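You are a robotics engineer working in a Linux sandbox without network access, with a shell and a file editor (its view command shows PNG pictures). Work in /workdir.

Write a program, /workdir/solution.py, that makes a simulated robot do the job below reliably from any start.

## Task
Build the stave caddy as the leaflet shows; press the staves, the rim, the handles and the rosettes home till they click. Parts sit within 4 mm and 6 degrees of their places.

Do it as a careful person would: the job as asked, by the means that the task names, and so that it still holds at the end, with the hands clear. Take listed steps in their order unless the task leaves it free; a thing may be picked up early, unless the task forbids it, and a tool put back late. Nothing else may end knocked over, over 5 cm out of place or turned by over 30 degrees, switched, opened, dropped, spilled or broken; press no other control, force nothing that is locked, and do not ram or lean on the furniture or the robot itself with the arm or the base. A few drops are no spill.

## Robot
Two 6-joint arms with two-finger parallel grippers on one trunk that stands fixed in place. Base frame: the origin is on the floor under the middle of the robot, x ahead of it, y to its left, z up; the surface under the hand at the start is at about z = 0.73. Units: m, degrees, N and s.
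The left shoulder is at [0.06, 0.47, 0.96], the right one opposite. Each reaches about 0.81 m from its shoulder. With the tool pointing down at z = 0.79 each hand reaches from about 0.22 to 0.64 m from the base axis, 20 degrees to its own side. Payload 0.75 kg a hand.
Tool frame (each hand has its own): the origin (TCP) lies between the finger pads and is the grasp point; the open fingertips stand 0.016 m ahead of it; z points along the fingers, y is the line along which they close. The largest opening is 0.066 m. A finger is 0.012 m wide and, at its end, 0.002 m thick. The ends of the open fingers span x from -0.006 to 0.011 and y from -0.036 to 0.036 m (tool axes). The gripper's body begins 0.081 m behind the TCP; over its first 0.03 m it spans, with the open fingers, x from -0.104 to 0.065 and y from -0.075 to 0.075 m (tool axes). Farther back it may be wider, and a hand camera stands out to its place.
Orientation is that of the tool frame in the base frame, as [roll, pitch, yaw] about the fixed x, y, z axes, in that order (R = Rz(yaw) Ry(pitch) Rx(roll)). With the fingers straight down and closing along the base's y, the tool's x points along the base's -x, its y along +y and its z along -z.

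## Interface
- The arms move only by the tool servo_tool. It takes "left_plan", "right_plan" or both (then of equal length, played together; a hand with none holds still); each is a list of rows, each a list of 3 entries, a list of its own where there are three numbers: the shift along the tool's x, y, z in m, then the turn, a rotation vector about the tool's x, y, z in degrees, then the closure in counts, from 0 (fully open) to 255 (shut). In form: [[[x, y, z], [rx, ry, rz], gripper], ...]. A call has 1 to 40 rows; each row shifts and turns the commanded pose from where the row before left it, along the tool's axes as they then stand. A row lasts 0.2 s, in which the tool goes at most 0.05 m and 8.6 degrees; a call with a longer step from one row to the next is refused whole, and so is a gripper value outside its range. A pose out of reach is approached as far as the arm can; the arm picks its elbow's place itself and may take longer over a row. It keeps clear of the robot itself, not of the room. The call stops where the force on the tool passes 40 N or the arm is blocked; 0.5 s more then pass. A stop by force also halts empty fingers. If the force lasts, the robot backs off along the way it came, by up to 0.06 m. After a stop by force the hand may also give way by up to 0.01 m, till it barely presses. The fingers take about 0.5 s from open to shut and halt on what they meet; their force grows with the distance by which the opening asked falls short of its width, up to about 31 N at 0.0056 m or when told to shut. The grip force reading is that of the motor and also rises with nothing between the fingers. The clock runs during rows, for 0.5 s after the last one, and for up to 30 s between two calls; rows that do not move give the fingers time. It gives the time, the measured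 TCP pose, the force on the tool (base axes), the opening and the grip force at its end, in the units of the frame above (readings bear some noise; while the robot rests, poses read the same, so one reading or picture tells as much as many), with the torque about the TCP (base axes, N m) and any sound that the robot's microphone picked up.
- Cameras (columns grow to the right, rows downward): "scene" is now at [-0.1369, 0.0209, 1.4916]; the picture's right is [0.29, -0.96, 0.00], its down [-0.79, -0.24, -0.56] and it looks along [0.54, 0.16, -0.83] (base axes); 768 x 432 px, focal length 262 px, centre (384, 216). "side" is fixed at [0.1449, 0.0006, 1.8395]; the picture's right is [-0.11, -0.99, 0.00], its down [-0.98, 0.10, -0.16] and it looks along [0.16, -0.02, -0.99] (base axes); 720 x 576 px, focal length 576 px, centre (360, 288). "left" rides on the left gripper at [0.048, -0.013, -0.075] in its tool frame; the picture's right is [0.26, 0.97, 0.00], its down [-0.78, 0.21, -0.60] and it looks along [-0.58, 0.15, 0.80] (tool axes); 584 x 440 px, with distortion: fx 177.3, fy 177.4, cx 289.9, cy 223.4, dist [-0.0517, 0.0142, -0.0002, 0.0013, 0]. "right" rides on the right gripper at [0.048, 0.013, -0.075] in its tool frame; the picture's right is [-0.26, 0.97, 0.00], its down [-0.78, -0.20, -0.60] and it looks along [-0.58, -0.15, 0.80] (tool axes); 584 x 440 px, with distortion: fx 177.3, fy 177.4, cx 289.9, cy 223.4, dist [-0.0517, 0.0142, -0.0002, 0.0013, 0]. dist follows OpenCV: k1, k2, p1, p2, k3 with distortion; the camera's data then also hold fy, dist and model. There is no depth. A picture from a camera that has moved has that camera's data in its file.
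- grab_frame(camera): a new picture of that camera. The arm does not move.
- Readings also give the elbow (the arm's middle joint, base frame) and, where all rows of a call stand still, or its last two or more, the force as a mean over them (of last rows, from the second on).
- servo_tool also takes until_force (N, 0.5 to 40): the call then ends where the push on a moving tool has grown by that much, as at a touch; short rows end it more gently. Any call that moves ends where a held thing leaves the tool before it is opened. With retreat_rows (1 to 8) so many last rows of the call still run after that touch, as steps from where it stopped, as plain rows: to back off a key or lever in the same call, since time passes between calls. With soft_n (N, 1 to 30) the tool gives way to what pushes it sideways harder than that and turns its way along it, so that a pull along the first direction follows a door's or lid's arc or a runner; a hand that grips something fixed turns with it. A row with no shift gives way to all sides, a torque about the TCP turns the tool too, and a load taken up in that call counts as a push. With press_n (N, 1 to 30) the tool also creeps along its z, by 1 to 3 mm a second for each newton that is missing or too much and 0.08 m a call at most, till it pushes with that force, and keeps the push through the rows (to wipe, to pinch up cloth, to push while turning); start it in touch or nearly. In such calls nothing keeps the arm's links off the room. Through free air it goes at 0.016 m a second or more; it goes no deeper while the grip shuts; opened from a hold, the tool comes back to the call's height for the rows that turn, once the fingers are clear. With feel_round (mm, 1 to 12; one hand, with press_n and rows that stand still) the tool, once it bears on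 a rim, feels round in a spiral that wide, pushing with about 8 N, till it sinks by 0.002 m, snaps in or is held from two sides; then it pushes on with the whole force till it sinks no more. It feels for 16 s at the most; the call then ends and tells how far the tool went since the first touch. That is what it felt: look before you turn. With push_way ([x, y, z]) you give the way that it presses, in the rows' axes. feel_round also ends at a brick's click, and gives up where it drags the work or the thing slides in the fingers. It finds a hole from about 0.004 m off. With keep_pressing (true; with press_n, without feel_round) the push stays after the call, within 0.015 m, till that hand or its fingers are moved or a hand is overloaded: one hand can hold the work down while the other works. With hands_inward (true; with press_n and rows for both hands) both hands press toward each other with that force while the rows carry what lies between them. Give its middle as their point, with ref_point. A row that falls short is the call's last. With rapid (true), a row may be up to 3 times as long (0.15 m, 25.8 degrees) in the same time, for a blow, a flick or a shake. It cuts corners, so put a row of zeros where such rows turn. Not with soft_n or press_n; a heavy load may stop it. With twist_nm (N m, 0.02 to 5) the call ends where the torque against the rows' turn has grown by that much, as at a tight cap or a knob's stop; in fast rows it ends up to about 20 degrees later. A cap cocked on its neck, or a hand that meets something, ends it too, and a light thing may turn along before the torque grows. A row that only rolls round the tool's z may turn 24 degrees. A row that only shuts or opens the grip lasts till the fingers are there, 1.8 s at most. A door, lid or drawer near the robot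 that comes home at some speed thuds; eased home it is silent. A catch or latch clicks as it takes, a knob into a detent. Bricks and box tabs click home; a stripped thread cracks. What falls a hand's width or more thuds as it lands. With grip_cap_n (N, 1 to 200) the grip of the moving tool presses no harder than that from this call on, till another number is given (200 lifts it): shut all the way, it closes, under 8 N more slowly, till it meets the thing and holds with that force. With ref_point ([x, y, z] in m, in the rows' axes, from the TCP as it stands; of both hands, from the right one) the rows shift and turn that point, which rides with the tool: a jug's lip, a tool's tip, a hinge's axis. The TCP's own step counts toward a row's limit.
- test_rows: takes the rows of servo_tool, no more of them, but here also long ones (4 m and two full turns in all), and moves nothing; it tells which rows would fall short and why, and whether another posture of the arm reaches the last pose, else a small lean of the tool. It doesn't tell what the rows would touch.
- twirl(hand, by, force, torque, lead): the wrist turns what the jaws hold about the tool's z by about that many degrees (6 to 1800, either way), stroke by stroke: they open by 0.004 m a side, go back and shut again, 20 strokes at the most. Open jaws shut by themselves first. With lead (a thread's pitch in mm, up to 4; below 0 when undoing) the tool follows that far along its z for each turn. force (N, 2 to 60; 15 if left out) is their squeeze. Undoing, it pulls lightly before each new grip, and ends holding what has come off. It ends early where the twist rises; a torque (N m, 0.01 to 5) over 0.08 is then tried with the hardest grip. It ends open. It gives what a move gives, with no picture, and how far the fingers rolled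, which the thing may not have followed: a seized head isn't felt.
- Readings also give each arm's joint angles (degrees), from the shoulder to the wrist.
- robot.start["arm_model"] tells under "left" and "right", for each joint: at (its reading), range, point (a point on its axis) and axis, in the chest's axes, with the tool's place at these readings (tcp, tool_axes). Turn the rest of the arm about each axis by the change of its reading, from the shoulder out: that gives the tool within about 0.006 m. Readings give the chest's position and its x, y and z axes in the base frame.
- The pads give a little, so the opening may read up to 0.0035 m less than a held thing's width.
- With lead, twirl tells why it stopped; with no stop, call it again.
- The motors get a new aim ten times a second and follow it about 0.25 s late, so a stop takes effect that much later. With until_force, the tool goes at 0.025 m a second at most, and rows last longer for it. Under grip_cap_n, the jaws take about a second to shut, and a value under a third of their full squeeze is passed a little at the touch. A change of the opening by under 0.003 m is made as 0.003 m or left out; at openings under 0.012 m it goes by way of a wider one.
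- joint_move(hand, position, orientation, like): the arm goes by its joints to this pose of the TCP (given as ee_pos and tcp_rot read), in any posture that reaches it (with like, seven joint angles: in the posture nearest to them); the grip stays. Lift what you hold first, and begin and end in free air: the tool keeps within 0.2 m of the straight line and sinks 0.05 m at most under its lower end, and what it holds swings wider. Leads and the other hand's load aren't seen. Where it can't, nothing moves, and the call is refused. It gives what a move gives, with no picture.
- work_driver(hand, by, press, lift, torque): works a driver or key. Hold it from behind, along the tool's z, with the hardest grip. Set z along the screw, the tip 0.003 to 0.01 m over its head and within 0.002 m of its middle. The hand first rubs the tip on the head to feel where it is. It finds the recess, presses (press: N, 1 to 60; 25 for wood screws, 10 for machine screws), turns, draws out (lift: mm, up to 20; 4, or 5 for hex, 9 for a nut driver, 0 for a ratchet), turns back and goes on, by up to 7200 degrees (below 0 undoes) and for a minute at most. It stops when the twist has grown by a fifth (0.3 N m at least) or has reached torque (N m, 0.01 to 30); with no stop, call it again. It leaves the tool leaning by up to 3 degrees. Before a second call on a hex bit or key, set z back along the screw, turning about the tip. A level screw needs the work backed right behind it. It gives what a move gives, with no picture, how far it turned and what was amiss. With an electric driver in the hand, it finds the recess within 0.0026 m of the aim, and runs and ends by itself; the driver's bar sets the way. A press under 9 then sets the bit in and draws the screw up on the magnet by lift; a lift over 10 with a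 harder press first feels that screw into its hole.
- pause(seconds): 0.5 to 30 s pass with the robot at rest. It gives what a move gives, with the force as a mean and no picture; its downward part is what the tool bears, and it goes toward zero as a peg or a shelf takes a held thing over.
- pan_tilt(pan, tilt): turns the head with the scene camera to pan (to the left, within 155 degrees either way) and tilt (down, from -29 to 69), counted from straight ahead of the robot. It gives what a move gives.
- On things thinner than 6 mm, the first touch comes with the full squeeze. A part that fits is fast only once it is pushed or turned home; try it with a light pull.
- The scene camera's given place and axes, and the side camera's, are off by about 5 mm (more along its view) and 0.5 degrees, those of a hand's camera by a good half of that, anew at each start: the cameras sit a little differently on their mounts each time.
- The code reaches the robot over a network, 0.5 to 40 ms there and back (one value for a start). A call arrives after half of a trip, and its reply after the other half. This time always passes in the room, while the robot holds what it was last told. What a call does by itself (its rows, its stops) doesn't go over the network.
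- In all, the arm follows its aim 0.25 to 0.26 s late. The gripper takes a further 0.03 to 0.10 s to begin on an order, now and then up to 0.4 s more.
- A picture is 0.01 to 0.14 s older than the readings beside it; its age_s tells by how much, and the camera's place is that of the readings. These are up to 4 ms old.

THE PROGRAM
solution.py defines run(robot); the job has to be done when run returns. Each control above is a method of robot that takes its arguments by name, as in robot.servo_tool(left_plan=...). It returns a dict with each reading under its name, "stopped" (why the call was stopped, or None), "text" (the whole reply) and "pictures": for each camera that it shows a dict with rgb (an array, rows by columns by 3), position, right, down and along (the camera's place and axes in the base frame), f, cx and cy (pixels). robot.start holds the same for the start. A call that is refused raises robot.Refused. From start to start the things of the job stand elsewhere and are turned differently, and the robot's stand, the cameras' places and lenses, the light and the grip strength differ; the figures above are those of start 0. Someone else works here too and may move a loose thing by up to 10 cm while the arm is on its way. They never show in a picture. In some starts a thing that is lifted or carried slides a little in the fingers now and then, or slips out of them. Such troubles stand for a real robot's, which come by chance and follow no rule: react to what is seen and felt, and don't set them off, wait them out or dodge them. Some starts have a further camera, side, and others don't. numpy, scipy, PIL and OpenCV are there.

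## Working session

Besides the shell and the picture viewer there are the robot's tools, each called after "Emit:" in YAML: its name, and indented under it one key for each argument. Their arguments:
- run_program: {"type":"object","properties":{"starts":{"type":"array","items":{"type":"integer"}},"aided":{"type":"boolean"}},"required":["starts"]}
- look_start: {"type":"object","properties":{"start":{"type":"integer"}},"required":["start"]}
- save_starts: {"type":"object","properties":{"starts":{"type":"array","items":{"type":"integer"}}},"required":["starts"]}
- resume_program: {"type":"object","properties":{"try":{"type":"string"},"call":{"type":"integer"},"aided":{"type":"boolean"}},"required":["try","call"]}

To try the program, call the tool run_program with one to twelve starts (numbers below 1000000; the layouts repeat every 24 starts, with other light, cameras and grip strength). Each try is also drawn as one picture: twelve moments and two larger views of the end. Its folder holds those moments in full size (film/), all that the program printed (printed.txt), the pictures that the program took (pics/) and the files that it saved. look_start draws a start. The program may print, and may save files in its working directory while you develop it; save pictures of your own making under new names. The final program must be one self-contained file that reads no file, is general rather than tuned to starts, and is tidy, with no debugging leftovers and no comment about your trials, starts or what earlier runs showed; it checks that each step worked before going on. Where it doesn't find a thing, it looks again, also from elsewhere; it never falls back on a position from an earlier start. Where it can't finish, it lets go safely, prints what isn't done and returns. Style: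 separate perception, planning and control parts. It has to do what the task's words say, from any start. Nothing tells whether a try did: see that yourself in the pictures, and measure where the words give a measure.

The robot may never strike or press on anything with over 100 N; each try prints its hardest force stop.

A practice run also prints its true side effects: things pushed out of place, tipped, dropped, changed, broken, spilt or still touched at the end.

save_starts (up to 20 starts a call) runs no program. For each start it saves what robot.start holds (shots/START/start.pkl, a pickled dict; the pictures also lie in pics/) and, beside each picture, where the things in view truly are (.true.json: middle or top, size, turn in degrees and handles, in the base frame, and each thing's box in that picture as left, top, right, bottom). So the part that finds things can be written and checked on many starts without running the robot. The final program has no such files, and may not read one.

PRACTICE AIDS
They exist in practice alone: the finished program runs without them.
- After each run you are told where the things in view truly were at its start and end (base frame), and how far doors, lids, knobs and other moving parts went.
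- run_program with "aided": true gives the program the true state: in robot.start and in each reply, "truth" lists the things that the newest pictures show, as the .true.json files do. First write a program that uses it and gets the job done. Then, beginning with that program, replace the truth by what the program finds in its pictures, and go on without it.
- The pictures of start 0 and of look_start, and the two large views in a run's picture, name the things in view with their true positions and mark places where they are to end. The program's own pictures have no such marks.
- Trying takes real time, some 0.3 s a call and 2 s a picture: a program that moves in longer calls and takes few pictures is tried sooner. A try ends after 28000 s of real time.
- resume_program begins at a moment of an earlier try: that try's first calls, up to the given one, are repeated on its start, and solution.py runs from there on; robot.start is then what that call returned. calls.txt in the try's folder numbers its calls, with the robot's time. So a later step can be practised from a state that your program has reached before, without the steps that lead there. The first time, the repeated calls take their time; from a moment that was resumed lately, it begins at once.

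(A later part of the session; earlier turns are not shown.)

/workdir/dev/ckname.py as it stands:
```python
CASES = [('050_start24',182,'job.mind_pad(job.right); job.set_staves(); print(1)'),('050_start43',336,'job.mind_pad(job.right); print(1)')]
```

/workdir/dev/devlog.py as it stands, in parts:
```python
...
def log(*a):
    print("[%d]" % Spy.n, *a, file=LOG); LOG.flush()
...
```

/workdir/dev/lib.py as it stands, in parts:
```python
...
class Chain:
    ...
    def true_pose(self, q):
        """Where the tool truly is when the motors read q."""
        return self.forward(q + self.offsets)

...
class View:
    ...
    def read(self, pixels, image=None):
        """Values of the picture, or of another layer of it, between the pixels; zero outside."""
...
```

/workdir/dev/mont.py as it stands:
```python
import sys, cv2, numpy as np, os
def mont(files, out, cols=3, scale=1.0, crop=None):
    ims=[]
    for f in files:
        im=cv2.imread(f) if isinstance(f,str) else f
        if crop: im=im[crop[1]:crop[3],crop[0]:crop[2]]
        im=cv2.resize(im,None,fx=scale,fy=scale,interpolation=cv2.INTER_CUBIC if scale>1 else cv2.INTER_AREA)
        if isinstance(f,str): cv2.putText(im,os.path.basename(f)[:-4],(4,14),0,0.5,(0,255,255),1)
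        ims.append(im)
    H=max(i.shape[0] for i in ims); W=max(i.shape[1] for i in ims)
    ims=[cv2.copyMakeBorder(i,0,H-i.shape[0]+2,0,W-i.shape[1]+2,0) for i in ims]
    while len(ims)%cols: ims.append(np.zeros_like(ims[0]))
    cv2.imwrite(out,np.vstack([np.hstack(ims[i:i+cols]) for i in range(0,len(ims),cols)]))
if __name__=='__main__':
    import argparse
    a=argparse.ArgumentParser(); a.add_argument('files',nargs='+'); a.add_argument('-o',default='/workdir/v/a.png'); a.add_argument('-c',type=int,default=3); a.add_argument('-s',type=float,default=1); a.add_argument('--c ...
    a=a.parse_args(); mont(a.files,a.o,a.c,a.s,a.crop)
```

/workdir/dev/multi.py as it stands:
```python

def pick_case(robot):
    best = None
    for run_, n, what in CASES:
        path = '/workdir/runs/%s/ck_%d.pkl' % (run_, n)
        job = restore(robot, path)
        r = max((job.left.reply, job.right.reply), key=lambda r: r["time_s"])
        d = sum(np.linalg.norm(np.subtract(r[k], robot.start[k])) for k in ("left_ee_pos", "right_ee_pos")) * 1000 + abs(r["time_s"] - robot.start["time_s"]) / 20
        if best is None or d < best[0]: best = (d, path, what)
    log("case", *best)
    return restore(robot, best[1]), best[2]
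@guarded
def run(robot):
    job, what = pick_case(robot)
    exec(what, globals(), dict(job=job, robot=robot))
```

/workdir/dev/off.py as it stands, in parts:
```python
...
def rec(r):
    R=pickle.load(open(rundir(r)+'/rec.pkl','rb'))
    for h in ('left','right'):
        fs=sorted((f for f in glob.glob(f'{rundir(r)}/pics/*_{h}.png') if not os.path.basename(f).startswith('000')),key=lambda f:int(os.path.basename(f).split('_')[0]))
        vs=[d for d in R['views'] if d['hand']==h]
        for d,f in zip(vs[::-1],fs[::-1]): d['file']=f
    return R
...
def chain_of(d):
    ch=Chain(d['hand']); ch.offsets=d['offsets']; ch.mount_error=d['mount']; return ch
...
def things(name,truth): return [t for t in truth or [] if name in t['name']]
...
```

View /workdir/v/a.png

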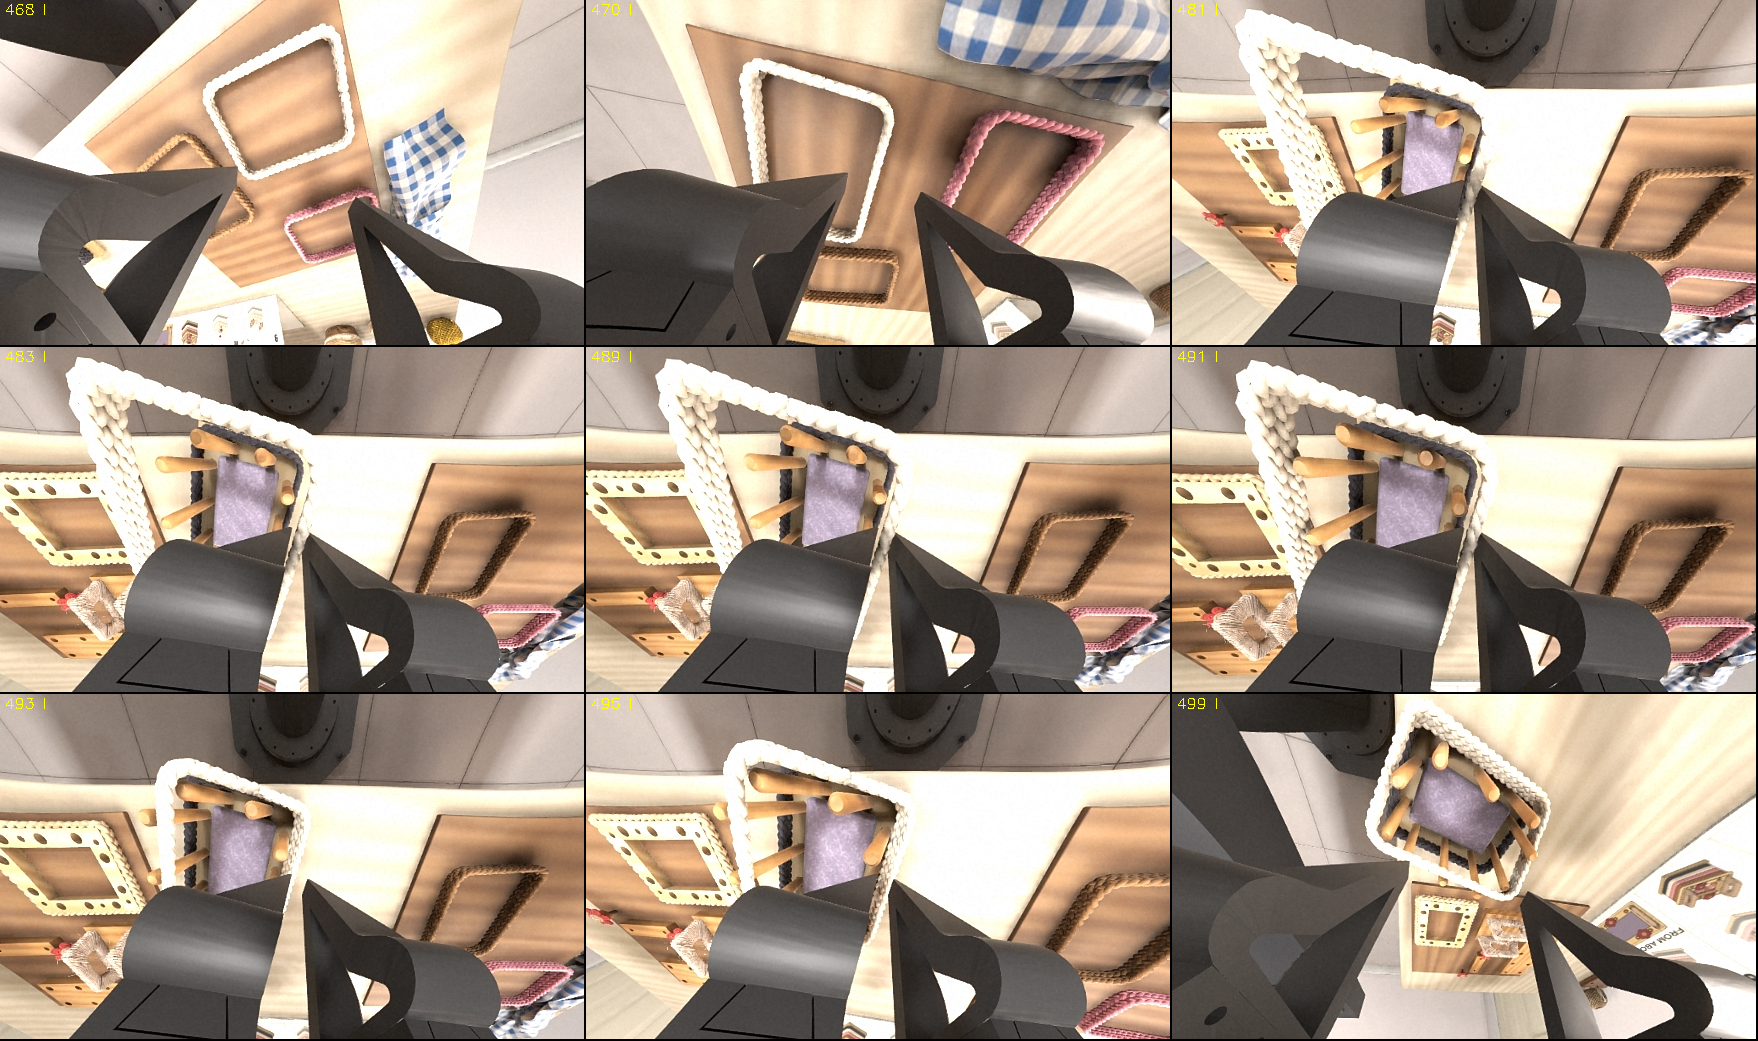

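```bash
cd /workdir/dev; awk -F'[][]' '$2>=433' ../runs/050_start37/log.txt | cut -c1-170 | head -44; cat > t.py <<'EOF'
from off import *
r='050_start37'
for n in rec(r)['notes']:
    if 445<=n[1]<=460 or 480<=n[1]<=496:
        ch=chain_of([d for d in rec(r)['views'] if d['hand']=='left'][-1])
        print(n[1],'q',n[5],'q-goal',n[5]-n[6],'trail',n[7],'F',n[10],'z',round(ch.true_pose(n[5])[2,3]*1000,1))
print(n[8])
EOF
python t.py
```

```text
[433] band grip [554.96 209.97 738.  ] 0.0 0.221 8.0 [-17.34  48.    15.86]
[435] band again [-0.5   0.01  0.  ] 0.726
[440] reached [ 0.52 -1.05 -0.12]
[441] band reached [ 0.07 -0.36 -2.65]
[442] band play 0.007
[446] held band [-0.25  0.29 -0.21  2.19] 0.776
[446] caddy [-0.05 -0.54 -2.04] 0.485 [0.84] [0.76 0.76 0.   0.75 0.84 0.3  0.   0.83 0.91 1.  ]
[448] held band [-0.25  0.4  -0.1   2.5 ] 0.78
[448] caddy [-0.32  0.11 -1.84] 0.164 [0.79] [0.74 0.3  0.   0.92 0.69 0.   0.   0.64 0.75 1.  ]
[455] stage [ -1.54   2.23 -11.54]
[457] stage [-0.09  3.3  -0.26]
[459] stage [ -0.1    0.55 -10.94]
[464] caddy [-0.13 -0.36 -1.43] -0.12 [0.86] [0.83 0.82 0.89 0.87 0.82 0.84 1.   0.9  0.77 0.87]
[464] band on [1.]
[464] TRUTH True True 
[464] checkpoint band
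[468] band grip [389.88 370.47 738.  ] 0.0 0.639 0.0 [-18.   48.   15.6]
[470] band again [-0.59 -0.5   0.  ] 0.835
[475] reached [ 0.17 -0.65  1.7 ]
[476] band reached [ 0.05 -0.84 -1.6 ]
[477] band play 0.009
[481] held band [-0.25  0.19 -0.19  2.5 ] 0.699
[481] caddy [ 0.35  0.54 -1.12] -0.08 [0.78] [0.82 0.   0.   0.64 0.86 0.   0.   0.72 0.86 0.3 ]
[483] held band [-0.15  0.07  0.29  2.75] 0.68
[483] caddy [-0.31 -0.09 -1.34] 0.125 [0.79] [0.9  0.   0.   0.67 0.97 0.   0.   0.55 0.83 0.45]
[490] stage [  2.14   1.37 -11.33]
[492] stage [4.86 4.03 4.06]
[494] stage [ 1.05  0.6  -9.36]
[499] caddy [-0.21 -0.37 -1.57] -0.051 [0.83] [0.78 0.71 0.91 0.95 0.7  0.93 0.81 0.82 0.87 0.77]
[499] band on [0.   0.75]
[499] TRUTH True False [([0.348, -0.05, 0.806], 165.0, 38)]
[499] checkpoint hung
[499] Traceback (most recent call last):
445 q [61.33 40.5  62.93 -4.58 71.06 45.76] q-goal [ 0.95 -0.61  1.56 -0.41 -1.24  0.55] trail [ 0.3  -0.41 -0.57 -0.04  0.18  0.37] F [ 0.8 -1.6  2.2] z 883.4
447 q [61.27 50.48 46.65 -4.82 85.02 45.66] q-goal [ 0.58 -0.63  2.53 -0.42 -2.22  0.77] trail [-0.26 -0.23 -0.96  0.15 -0.22 -0.3 ] F [-3.3  5.8 -0.2] z 869.9
449 q [61.11 50.6  46.61 -4.83 84.23 45.54] q-goal [ 0.43 -0.22  0.99 -0.56 -1.53  0.38] trail [-0.46 -0.03 -1.31  0.3   0.13 -0.57] F [ 0.9 -1.1  0.7] z 869.0
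450 q [60.83 50.66 46.66 -4.41 84.24 45.3 ] q-goal [ 0.15 -0.15  1.04 -0.14 -1.52  0.14] trail [-0.61  0.04 -1.66  0.5   0.48 -0.7 ] F [ 0.6 -0.9  0.2] z 867.9
451 q [60.79 50.61 46.84 -4.34 84.31 45.15] q-goal [ 0.11 -0.21  1.22 -0.07 -1.45 -0.02] trail [-0.67  0.09 -2.01  0.54  0.83 -0.74] F [ 0.2  0.5 -0.4] z 867.5
452 q [60.64 50.69 46.65 -4.41 84.91 45.18] q-goal [-0.03 -0.12  1.04 -0.14 -0.85  0.02] trail [-0.7   0.17 -2.36  0.57  1.18 -0.73] F [-1.3  3.3 -0.2] z 867.7
453 q [60.65 50.58 46.87 -4.2  84.74 45.27] q-goal [-0.02 -0.23  1.25  0.08 -1.02  0.11] trail [-0.6   0.21 -2.71  0.57  1.48 -0.74] F [-0.2 -0.5 -0.3] z 867.6
455 q [60.62 51.27 49.38 -4.78 82.28 45.74] q-goal [-0.05 -0.08  2.28 -0.49 -1.47  0.4 ] trail [-0.58  0.29 -0.92  0.1   0.53  0.06] F [-1.9  2.7 -0.6] z 848.0
457 q [60.64 48.81 52.07 -4.72 80.88 46.14] q-goal [-0.05 -0.65  1.17 -0.4  -0.97  0.62] trail [-0.58 -2.25 -0.92  0.1   0.53  0.17] F [ 3.  -7.1 -0.1] z 858.3
459 q [60.05 43.19 66.41 -3.12 64.34 46.02] q-goal [ 0.09 -0.45  0.49 -0.37 -0.31  0.45] trail [-0.69 -2.13 -0.92  0.54  0.53 -0.74] F [ 3.  -4.7 -1.1] z 840.8
480 q [58.04 43.25 58.32  4.84 76.71 40.37] q-goal [ 0.63 -0.35  1.47  0.   -0.57 -0.1 ] trail [ 0.19  0.16 -1.15  0.54  1.29 -0.57] F [-0.6  0.2  1.4] z 879.8
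482 q [57.86 53.1  41.14  3.65 91.35 41.71] q-goal [ 0.2  -1.13  2.76 -0.47 -1.12 -0.14] trail [-0.55  0.3  -2.71  0.12  1.64  0.04] F [-3.6  6.  -0.6] z 872.4
484 q [57.76 53.32 41.36  3.83 89.54 42.09] q-goal [ 0.02 -0.25  0.76 -0.16 -0.82  0.13] trail [-0.62  0.51 -3.06  0.54  1.49  0.09] F [-0.1 -1.1  1.1] z 868.8
485 q [57.75 53.29 41.47  3.83 89.47 42.08] q-goal [ 0.01 -0.28  0.86 -0.16 -0.9   0.12] trail [-0.64  0.59 -3.33  0.6   1.99 -0.54] F [ 0.8 -1.5  0.4] z 868.5
486 q [57.65 53.41 41.21  4.14 90.26 41.98] q-goal [-0.09 -0.16  0.61  0.15 -0.1   0.03] trail [-0.65  0.69 -3.63  0.65  2.31 -0.58] F [-2.9  5.1 -0.3] z 868.8
487 q [58.03 53.46 41.14  3.78 90.34 41.96] q-goal [ 0.29 -0.11  0.53 -0.2  -0.03  0.01] trail [ 0.19  0.75 -3.84  0.29  2.34 -0.61] F [-3.   3.2  0.5] z 868.6
488 q [57.86 53.73 40.6   3.84 90.7  41.81] q-goal [ 0.12  0.16 -0.01 -0.15  0.33 -0.14] trail [-0.63  0.79 -4.03  0.6   2.37 -0.62] F [-3.3  4.9 -0.1] z 868.8
490 q [57.71 54.43 43.47  4.14 88.35 41.7 ] q-goal [-0.03  0.43  1.19  0.15  0.08 -0.13] trail [-0.67  0.73 -1.5   0.65  1.77 -0.48] F [-0.7 -0.3  0.8] z 847.2
492 q [57.71 50.38 48.45  4.16 85.79 41.64] q-goal [-0.01 -1.47  1.86  0.16 -0.31 -0.04] trail [-0.67 -2.22 -1.5   0.65  1.77 -0.59] F [ 1.1 -3.5 -0.6] z 861.3
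494 q [56.93 45.2  62.44  6.51 69.43 38.89] q-goal [ 0.08 -0.37 -0.09 -0.2   0.65  0.11] trail [-0.67 -2.11 -1.5   0.65  1.77 -0.59] F [ 2.9 -5.1 -0.8] z 841.1
496 q [56.92 45.17 62.5   6.46 69.18 38.88] q-goal [ 0.08 -0.4  -0.03 -0.25  0.41  0.1 ] trail [-0.67 -2.11 -1.5   0.65  1.77 -0.59] F [ 1.1 -2.2  0.6] z 841.1
[[-0.67 -3.89 -4.02  0.36  1.77 -0.59]
 [ 0.09  1.27 -1.5   0.65  2.35  0.04]]
```

```bash
cd /workdir/dev; cat src/10_robot.py; cat > t.py <<'EOF'
from off import *
import re
for f in sorted(glob.glob('/workdir/runs/050*')+glob.glob('/workdir/runs/046*')):
    L=open(f+'/log.txt').read().split('\n'); N={n[1]:n for n in rec(f)['notes']}
    st=[int(l[1:l.index(']')]) for l in L if '] stage' in l][::3]
    sp=[l for l in L if '] spot' in l]
    b=things('base',rec(f)['views'][-1]['truth'])
    R=[n for n in rec(f)['notes'] if n[2]=='right']
    if st: print(f[14:], sp[0].split('spot')[1][:14], b and b[0]['centre'][:2], b and b[0]['yaw'], 'q3',[int(N[n][5][2]) for n in st],'L',N[st[-1]][8][:,1:5].ravel(),'R',R[-1][8][:,1:5].ravel())
EOF
python t.py
```

```text
# ======================================================================================
# Kinematics
# ======================================================================================

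UPPER_ARM, FOREARM, HAND = np.array([0.06, 0.0, 0.3]), 0.3, 0.1995
FLANGE = np.array([[0.0, 0.0, 1.0], [0.0, 1.0, 0.0], [-1.0, 0.0, 0.0]])
JOINT_LOW = np.array([-150.0, -60.0, 30.0, -80.0, 8.0, -168.0])
JOINT_HIGH = np.array([150.0, 67.0, 160.0, 80.0, 120.0, 168.0])


class Chain:
    """One arm's links, with the offsets of its joints and the mount of its camera."""

    def __init__(self, name):
        self.side = 1.0 if name == "right" else -1.0
        self.shoulder = np.array([0.06, -0.47 * self.side, 0.96])
        place = np.array([0.0483, 0.0128 * self.side, -0.0742])
        along = unit([-0.5768, -0.1528 * self.side, 0.8025])
        right = unit(np.cross(UP, along)) * -1.0
        self.nominal_mount = pose(place, np.column_stack([right, np.cross(along, right), along]))
        self.offsets = np.zeros(6)
        self.mount_error = np.zeros(6)

    def mount(self, error=None):
        """The camera's pose in the tool frame."""
        error = self.mount_error if error is None else error
        nominal = self.nominal_mount
        return pose(nominal[:3, 3] + error[:3] * MM, nominal[:3, :3] @ from_rotvec(error[3:]))

    def links(self, q):
        """Tool pose, and a point and the direction of each joint's axis."""
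        s = self.side
        waist = spin(2, s * q[0])
        elbow = self.shoulder + waist @ spin(1, q[1]) @ UPPER_ARM
        fore = waist @ spin(1, q[1] + q[2] - 90)
        wrist = elbow + FOREARM * fore[:, 0]
        rolled = fore @ spin(0, s * q[3])
        hand = rolled @ spin(1, q[4]) @ spin(0, s * q[5])
        points = np.array([self.shoulder, self.shoulder, elbow, elbow, wrist, wrist])
        axes = np.array([s * UP, waist[:, 1], waist[:, 1], s * fore[:, 0], rolled[:, 1], s * hand[:, 0]])
        return pose(wrist + HAND * hand[:, 0], hand @ FLANGE), points, axes

    def forward(self, q):
        return self.links(q)[0]

    def levers(self, q, point):
        """Speed of a point that rides with the tool, per radian of each joint (6 x 3)."""
        _, points, axes = self.links(q)
        return np.cross(axes, point - points)

    def solve(self, tool):
        """Joint angles for a tool pose, elbow up; a pose beyond the reach is drawn in towards the shoulder."""
        s = self.side
        w = tool[:3, 3] - HAND * tool[:3, 2] - self.shoulder
        upper = np.linalg.norm(UPPER_ARM)
        crank = np.degrees(np.arctan2(UPPER_ARM[0], UPPER_ARM[2]))
        span = np.clip(np.linalg.norm(w), 0.05, upper + FOREARM - 3 * MM)
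        lift = np.degrees(np.arccos((upper ** 2 + span ** 2 - FOREARM ** 2) / (2 * upper * span)))
        bend = np.degrees(np.arccos((span ** 2 - upper ** 2 - FOREARM ** 2) / (2 * upper * FOREARM)))
        q1 = np.degrees(np.arctan2(np.hypot(w[0], w[1]), w[2])) - lift - crank
        q2 = bend + crank
        m = (spin(2, bearing(w)) @ spin(1, q1 + q2 - 90)).T @ tool[:3, :3] @ FLANGE.T
        wrist = np.degrees([s * np.arctan2(m[1, 0], -m[2, 0]), np.arccos(np.clip(m[0, 0], -1, 1)),
                            s * np.arctan2(m[0, 1], m[0, 2])])
        return np.array([s * bearing(w), q1, q2, *wrist])

    def true_pose(self, q):
        """Where the tool truly is when the motors read q."""
        return self.forward(q + self.offsets)

    def joints_for(self, tool):
        """What the motors read when the tool truly is at this pose."""
        return self.solve(tool) - self.offsets

    def margin(self, tool):
        """Degrees between a pose and the nearest end of a joint's useful range."""
        q = self.joints_for(tool)
        return min((q - JOINT_LOW).min(), (JOINT_HIGH - q).min())

046_start25  [0.32 0.01] [ [0.316, 0.003] -11.0 q3 [71, 52] L [-3.96 -0.75 -0.03 -0.39  0.53 -0.27  0.11 -0.09] R [-4.22 -0.84  0.   -0.06 -0.92 -0.32 -0.03 -0.21]
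046_start26  [ 0.31 -0.02] [0.31, -0.032] -11.0 q3 [64, 63, 65, 66] L [-3.77 -1.   -0.02 -0.07 -1.12 -0.19  0.08  0.19] R [-4.35 -0.86 -0.03 -0.3  -1.25  0.08  0.11 -0.13]
046_start28  [ 0.35 -0.01] [0.344, -0.022] 173.0 q3 [62, 62, 62, 61] L [-4.11 -0.86 -0.13 -0.15 -1.   -0.37  0.09  0.09] R [-4.35 -0.89 -0.13 -0.08 -1.3  -0.15  0.13 -0.1 ]
046_start30  [ 0.31 -0.02] [0.307, -0.018] 172.0 q3 [66, 65, 67, 70] L [-4.04 -0.8  -0.03 -0.17 -1.17 -0.12 -0.01  0.07] R [-4.14 -0.89  0.02  0.01 -1.07 -0.16  0.11 -0.18]
046_start31  [ 0.31 -0.02] [0.298, -0.023] -8.0 q3 [67, 66, 68] L [-3.98 -0.86  0.05 -0.07 -0.85 -0.04  0.1   0.12] R [-4.1  -0.81 -0.   -0.1  -1.11 -0.36  0.11  0.22]
046_start34  [0.31 0.01] [ [0.309, 0.0] -6.0 q3 [75, 78, 76, 75] L [-3.83 -1.03  0.   -0.14 -0.86 -0.15  0.06  0.26] R [-4.39 -0.44 -0.08  0.09 -0.86 -0.28  0.22 -0.15]
046_start36  [ 0.31 -0.02] [0.323, -0.034] 169.0 q3 [54, 55, 57, 56] L [-4.03 -0.96  0.01 -0.01 -0.81 -0.2   0.15  0.08] R [-3.9  -0.84  0.04 -0.02 -1.07 -0.33  0.18  0.15]
046_start38  [ 0.31 -0.02] [0.305, -0.026] -14.0 q3 [65, 66, 66, 66] L [-4.1  -1.15 -0.08  0.14 -0.67 -0.21  0.26  0.15] R [-3.17 -0.46 -0.06 -1.11  0.18  0.36  0.08 -0.92]
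046_start46  [ 0.31 -0.02] [0.3, -0.026] -7.0 q3 [68] L [-4.34  0.1  -0.14 -0.98 -1.58  0.81  0.05 -0.3 ] R [-4.46 -1.62 -0.08  0.15 -0.81 -0.78  0.    0.35]
050_start24  [ 0.31 -0.02] [0.303, -0.025] -14.0 q3 [66] L [-4.07 -1.09 -0.08 -0.01 -0.74 -0.18  0.2   0.13] R [-4.06 -0.84 -0.   -0.32 -1.   -0.02  0.09 -0.1 ]
050_start27  [0.32 0.02] [ [0.323, 0.005] 164.0 q3 [77, 74, 79, 70] L [-4.17 -1.02 -0.08  0.01 -0.86 -0.14  0.21  0.1 ] R [-4.11 -0.79 -0.11 -0.01 -0.89 -0.29  0.15 -0.06]
050_start29  [ 0.36 -0.02] [0.349, -0.026] 172.0 q3 [54, 55, 60, 59, 58] L [-4.06 -0.87 -0.06  0.16 -1.01 -0.31  0.12 -0.14] R [-3.76 -0.9  -0.05  0.02 -0.87 -0.63  0.09  0.21]
050_start32  [0.31 0.02] [ [0.311, 0.009] -18.0 q3 [77, 75, 78, 73, 78] L [-4.17 -1.17 -0.12 -0.18 -0.7  -0.06  0.22  0.32] R [-4.   -0.81 -0.1  -0.27 -1.19 -0.09  0.13 -0.1 ]
050_start33  [ 0.41 -0.02] [0.398, -0.031] 169.0 q3 [38, 41, 42, 42] L [-3.94 -1.05 -0.03  0.05 -0.71 -0.61  0.13 -0.01] R [-4.14 -0.91 -0.28 -0.07 -1.03 -0.1   0.09 -0.01]
050_start35  [ 0.31 -0.02] [0.306, -0.027] 171.0 q3 [70, 71, 70, 69] L [-3.73 -1.35 -0.26 -0.13 -0.36 -0.47  0.06  0.04] R [-4.25 -0.98 -0.06 -0.24 -1.13 -0.19  0.19 -0.02]
050_start37  [ 0.36 -0.06] [0.345, -0.062] 165.0 q3 [49, 43] L [-3.89 -4.02  0.36  1.77  1.27 -1.5   0.65  2.35] R [-3.97 -0.91 -0.05  0.05 -0.84 -0.31  0.08  0.15]
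050_start39  [ 0.36 -0.03] [0.35, -0.039] 167.0 q3 [57, 51, 50, 51] L [-4.1  -0.9  -0.02 -0.15 -0.95 -0.15  0.14  0.06] R [-3.94 -0.89  0.02 -0.05 -1.04 -0.19  0.12 -0.09]
050_start40  [ 0.31 -0.02] [0.323, -0.042] -10.0 q3 [58, 58, 58, 59] L [-4.38 -0.91 -0.08 -0.37 -1.    0.11  0.01 -0.07] R [-3.92 -0.62 -0.58 -0.47 -0.99  0.05  0.04  0.07]
050_start42  [0.36 0.01] [ [0.351, 0.004] 171.0 q3 [64, 70, 69, 65] L [-4.   -0.87 -0.05 -0.09 -1.07 -0.11  0.05  0.17] R [-3.84 -0.83 -0.15  0.05 -1.08 -0.39  0.03 -0.06]
050_start43  [ 0.35 -0.02] [0.348, -0.024] 166.0 q3 [58, 56, 50, 58] L [-4.02 -0.94 -0.18  0.04 -0.95 -0.18  0.18  0.08] R [-4.27 -1.71 -3.6   0.5   0.12 -0.3   0.14  0.31]
050_start44  [ 0.31 -0.02] [0.295, -0.031] -10.0 q3 [69, 67, 65, 66] L [-3.95 -1.02  0.07 -0.25 -1.26 -0.06  0.    0.15] R [-4.14 -0.95  0.01 -0.12 -1.   -0.17  0.16 -0.  ]
```

```bash
cd /workdir/dev; wc -l src/*; cat build.sh; cat mres.sh; cat src/50_control*
```

```text
   121 src/00_head.py
    57 src/05_kit.py
    80 src/10_robot.py
   190 src/20_view.py
   105 src/30_holes.py
    39 src/35_calib.py
   196 src/40_edges.py
    23 src/41_table.py
    83 src/42_staves.py
    47 src/43_pad.py
   138 src/44_bands.py
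    51 src/46_rim.py
   146 src/47_handle.py
    36 src/48_caddy.py
   221 src/50_control.py
   249 src/60_plan.py
   281 src/70_job.py
   427 src/80_steps.py
   192 src/82_top.py
    16 src/90_run.py
  2698 total
#!/bin/bash
# usage: build.sh [extra files...]  -> dev/lib.py (library) and solution.py (library + extras)
cd /workdir/dev
cat src/*.py > lib.py
cat lib.py "$@" > ../solution.py
#!/bin/bash
# usage: mres.sh "CASES list" [extra scripts]
cd /workdir/dev; echo "CASES = $1" > ckname.py; shift; ./build.sh devlog.py ckname.py "$@" multi.py && python -c "import lib"

# ======================================================================================
# Control
# ======================================================================================

STIFFNESS = np.array([43.0, 265.0, 227.0, 10.4, 37.0, 10.4])
# How far each joint's aim lies beyond the joint while it turns down (first row) or up;
# for the shoulder, per metre of reach.
TRAILS = np.array([[-0.27, -4.0, -0.8, -0.15, -0.3, -0.25], [0.27, -1.1, 0.0, 0.15, -0.05, 0.25]])
OPEN = 66 * MM


def closure_for(width):
    return int(round(np.clip(255 * (1 - width / OPEN), 0, 255)))


class Arm:
    """Drives one arm to true poses, allowing for the sag and the friction of its soft joints."""

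    def __init__(self, robot, name):
        self.robot, self.name, self.chain = robot, name, Chain(name)
        self.closure, self.clicks, self.hooking = 0, 0, None
        self.load, self.load_bodies, self.taken_at = np.eye(4), [cuboid(0, 0, 0, 0)], None
        self.take(robot.start)
        self.assume(self.joints)
        self.trails, self.run_up = TRAILS.copy(), np.zeros(6)

    def take(self, reply):
        rotation = Rotation.from_euler("xyz", reply[self.name + "_tcp_rot"], degrees=True).as_matrix()
        self.joints = self.chain.solve(pose(reply[self.name + "_ee_pos"], rotation))
        self.width = reply[self.name + "_width"]
        self.force = np.array(reply[self.name + "_wrist_force"], float)
        self.reply = reply
        self.listen(reply)

    def listen(self, reply):
        self.clicks += sum(str(reply.get("heard")).count(sound) for sound in ("snap", "click"))

    def assume(self, aim):
        """Takes it that the robot's command stands at these joint aims."""
        self.aim, self.command = np.array(aim), self.chain.forward(aim)
        self.goal, self.trail = self.joints.copy(), aim - self.joints
        self.strain, self.side_push = np.zeros(6), np.zeros(3)

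    @property
    def tool(self):
        return self.chain.true_pose(self.joints)

    @property
    def target(self):
        return self.chain.true_pose(self.goal)

    @property
    def holds(self):
        """Whether something keeps the fingers apart, or has been hooked between them at their present closure."""
        return self.closure == self.hooking or self.width > OPEN * (1 - self.closure / 255) + 2.5 * MM

    def at(self, point):
        """Where a point of the tool is."""
        return apply(self.tool, point)

    def overhang(self):
        """How far below the TCP a held part may reach."""
        corners = apply(self.load, np.vstack(self.load_bodies)) if self.holds else np.zeros((1, 3))
        return np.linalg.norm(corners[:, ::2], axis=1).max()

    def loading(self, q):
        """Scale of each joint's trail: the shoulder's grows with the reach."""
        wrist = self.chain.links(q)[1][4]
        return np.array([1, np.linalg.norm((wrist - self.chain.shoulder)[:2]), 1, 1, 1, 1])

    def jump(self, tool):
        """Goes to a pose by the joints, after which the robot's aim is known exactly."""
        q = self.chain.joints_for(tool)
        aim = self.chain.forward(q)
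        angles = Rotation.from_matrix(aim[:3, :3]).as_euler("xyz", degrees=True)
        self.take(self.robot.joint_move(hand=self.name, position=aim[:3, 3].tolist(), orientation=angles.tolist(),
                                        like=np.insert(q, 2, 0.0).tolist()))
        self.assume(q)

    def rows_to(self, aim, eased):
        """Rows that take the robot's command to these joint aims; eased rows slow down towards the end."""
        start, end = self.command, self.chain.forward(aim)
        distance, angle = gap(start, end)
        count = int(max(distance / 0.047, angle / 8.2)) + 1
        shares = list(np.arange(1, count + 1) / count)
        while eased and (1 - ([0] + shares)[-2]) * (distance + angle * 2 * MM) > 1.5 * MM:
            shares.insert(-1, (1 + ([0] + shares)[-2]) / 2)
        rows = []
        for share in shares:
            step = inverse(self.command) @ blend(start, end, share)
            shift, turn = np.round(step[:3, 3], 4), np.round(to_rotvec(step[:3, :3]), 2)
            rows.append([shift.tolist(), turn.tolist(), self.closure])
            self.command = self.command @ pose(shift, from_rotvec(turn))
        self.aim = np.array(aim)
        return rows

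    def send(self, aims, rest=1, **options):
        """Plays these joint aims as rows and waits for some rows more."""
        rows = [row for k, aim in enumerate(aims) for row in self.rows_to(aim, k == len(aims) - 1)]
        rows += [[[0, 0, 0], [0, 0, 0], self.closure]] * rest
        for first in range(0, len(rows), 40):
            self.take(self.robot.servo_tool(**{self.name + "_plan": rows[first:first + 40]}, **options))
            if "left the tool" in str(self.reply["stopped"]):
                self.hooking = None
            if self.reply["stopped"]:
                self.assume(self.joints + self.trail)
                raise Trouble("the %s arm was stopped: %s" % (self.name, self.reply["stopped"]))
            if "out of reach" in self.reply["text"]:
                self.assume(self.joints + self.trail)
                raise Trouble("the %s arm fell short" % self.name)

    def aims_along(self, waypoints, stride):
        """Joint aims for straight lines through the waypoints, each ahead of its joint by the trail."""
        aims, start = [], self.target
        self.run_up = np.zeros(6)
        for end in waypoints:
            distance, angle = gap(start, end)
            count = int(max(distance / stride, angle / 7.5)) + 1
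            for k in range(count):
                q = self.chain.joints_for(blend(start, end, (k + 1) / count))
                step = q - self.goal
                self.run_up = np.where(step * self.run_up > 0, self.run_up + step, step)
                wanted = np.where(step > 0, self.trails[1], self.trails[0]) * self.loading(q)
                self.trail = self.trail + (wanted - self.trail) * np.clip(np.abs(self.run_up) / 0.05 - 0.5, 0, 1)
                self.goal = q
                aims.append(q + self.trail)
            start = end
        return aims

    def move(self, *waypoints, stride=0.04, rest=1, free=True):
        """Moves through the waypoints; in free air, learns the trails from where it has got to."""
        self.send(self.aims_along(waypoints, stride), rest)
        if free:
            self.goal, self.trail = self.joints.copy(), self.aim - self.joints
            loading = self.loading(self.goal)
            surprise = np.clip(self.trail / loading - self.trails, -1, 1) * np.clip(2 * loading, 0, 1) ** 4
            self.trails += 0.35 * surprise * [self.run_up < -0.07, self.run_up > 0.07]

    def travel(self, tool, height, width=None):
        """Rises to a height, crosses over without winding up the wrist, and comes down to a pose."""
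        start, end = (shifted(m, max(height - m[2, 3], 0) * UP) for m in (self.target, tool))
        first, last = self.chain.solve(start), self.chain.solve(end)
        count = int(np.abs(last - first).max() / 20) + 1
        over = [pose(blend(start, end, share)[:3, 3], self.chain.forward(first + share * (last - first))[:3, :3])
                for share in np.arange(1, count) / count]
        if width is not None:
            if gap(start, self.target)[0] > MM:
                self.move(start, rest=0, free=False)
            self.closure = closure_for(width)
        self.move(start, *over, end, tool)

    def settle(self, tool, point=(0, 0, 0), within=0.7 * MM, tries=5):
        """Moves until a point of the tool is where this pose puts it."""
        for _ in range(tries):
            distance = np.linalg.norm(self.at(point) - apply(tool, point))
            if distance < within and gap(self.tool, tool)[1] < 0.7:
                break
            self.move(tool, stride=0.01)

    def grip(self, width):
        self.closure, self.hooking = closure_for(width), None
        self.send([], rest=4)

    def bear(self, tool, point, newtons, stride=0.008):
        """Takes a point of the tool to a place, at whatever height it bears, and pushes it down there.

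        The aims trail as on a way down, and are strained beyond the joints so that the push is
        straight; what the point then misses sideways is made up for in the next push.
        """
        place = apply(tool, point)
        tool, start = shifted(tool, UP * (self.at(point) - place)), self.target
        self.goal = self.chain.joints_for(shifted(start, (tool[2, 3] - start[2, 3] + 2 * MM) * UP))
        aims = np.array(self.aims_along([tool], stride))
        aims = np.vstack([aims, aims[-1]])
        levers = self.chain.levers(self.goal + self.chain.offsets, place)
        strain = np.degrees(levers @ (self.side_push - newtons * UP) / STIFFNESS)
        if not self.strain.any():
            aims = np.vstack([aims, aims[-1], aims[-1]])
        strains, self.strain = np.linspace(self.strain, strain, len(aims) + 1)[1:], strain
        self.send(aims + strains)
        miss = (place - self.at(point)) * [1, 1, 0]
        wanted = self.side_push + 0.6 * np.linalg.solve(levers.T / STIFFNESS @ levers, miss) * [1, 1, 0]
        axes = spin(2, bearing(place - self.chain.shoulder))
        self.side_push = axes @ np.clip(wanted @ axes, -6, 6)

    def relax(self):
        """Stops pushing and stays where it is."""
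        aim = self.joints + self.trails.mean(0) * self.loading(self.joints)
        self.send(np.linspace(self.aim, aim, 3)[1:])
        self.assume(aim)

    def press(self, tool, point, most, lowest, highest=np.inf):
        """Pushes down at a pose, harder and harder, until a click.

        It ends without one at the most force, when the point has sunk below the lowest height,
        or when a fair push leaves it above the highest.
        """
        clicks, pushed = self.clicks, []
        for newtons in np.arange(6, most + 13, 3.5):
            self.bear(tool, point, newtons)
            pushed.append((newtons, *((self.at(point) - apply(tool, point)) / MM).round(1), round(self.force[2], 1)))
            height = self.at(point)[2]
            if self.clicks > clicks or height < lowest or self.force[2] > (most if height < highest else 9):
                break
        note("press", len(pushed), np.array(pushed[0]), np.array(pushed[-1]), self.clicks - clicks)
        self.relax()

    def rise(self, height, stride=0.012):
        self.move(shifted(self.target, height * UP), stride=stride, free=False)

    def past_load(self, view):
        """The view without what the held part hides."""
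        return view.behind([apply(self.tool @ self.load, body) for body in self.load_bodies if self.holds])

    def look(self):
        reply = self.robot.grab_frame(camera=self.name)
        self.listen(reply)
        view = View(reply["pictures"][self.name], self.tool @ self.chain.mount(), self.joints.copy(), self.width)
        mask_fingers(view, self.chain.mount())
        return view
```

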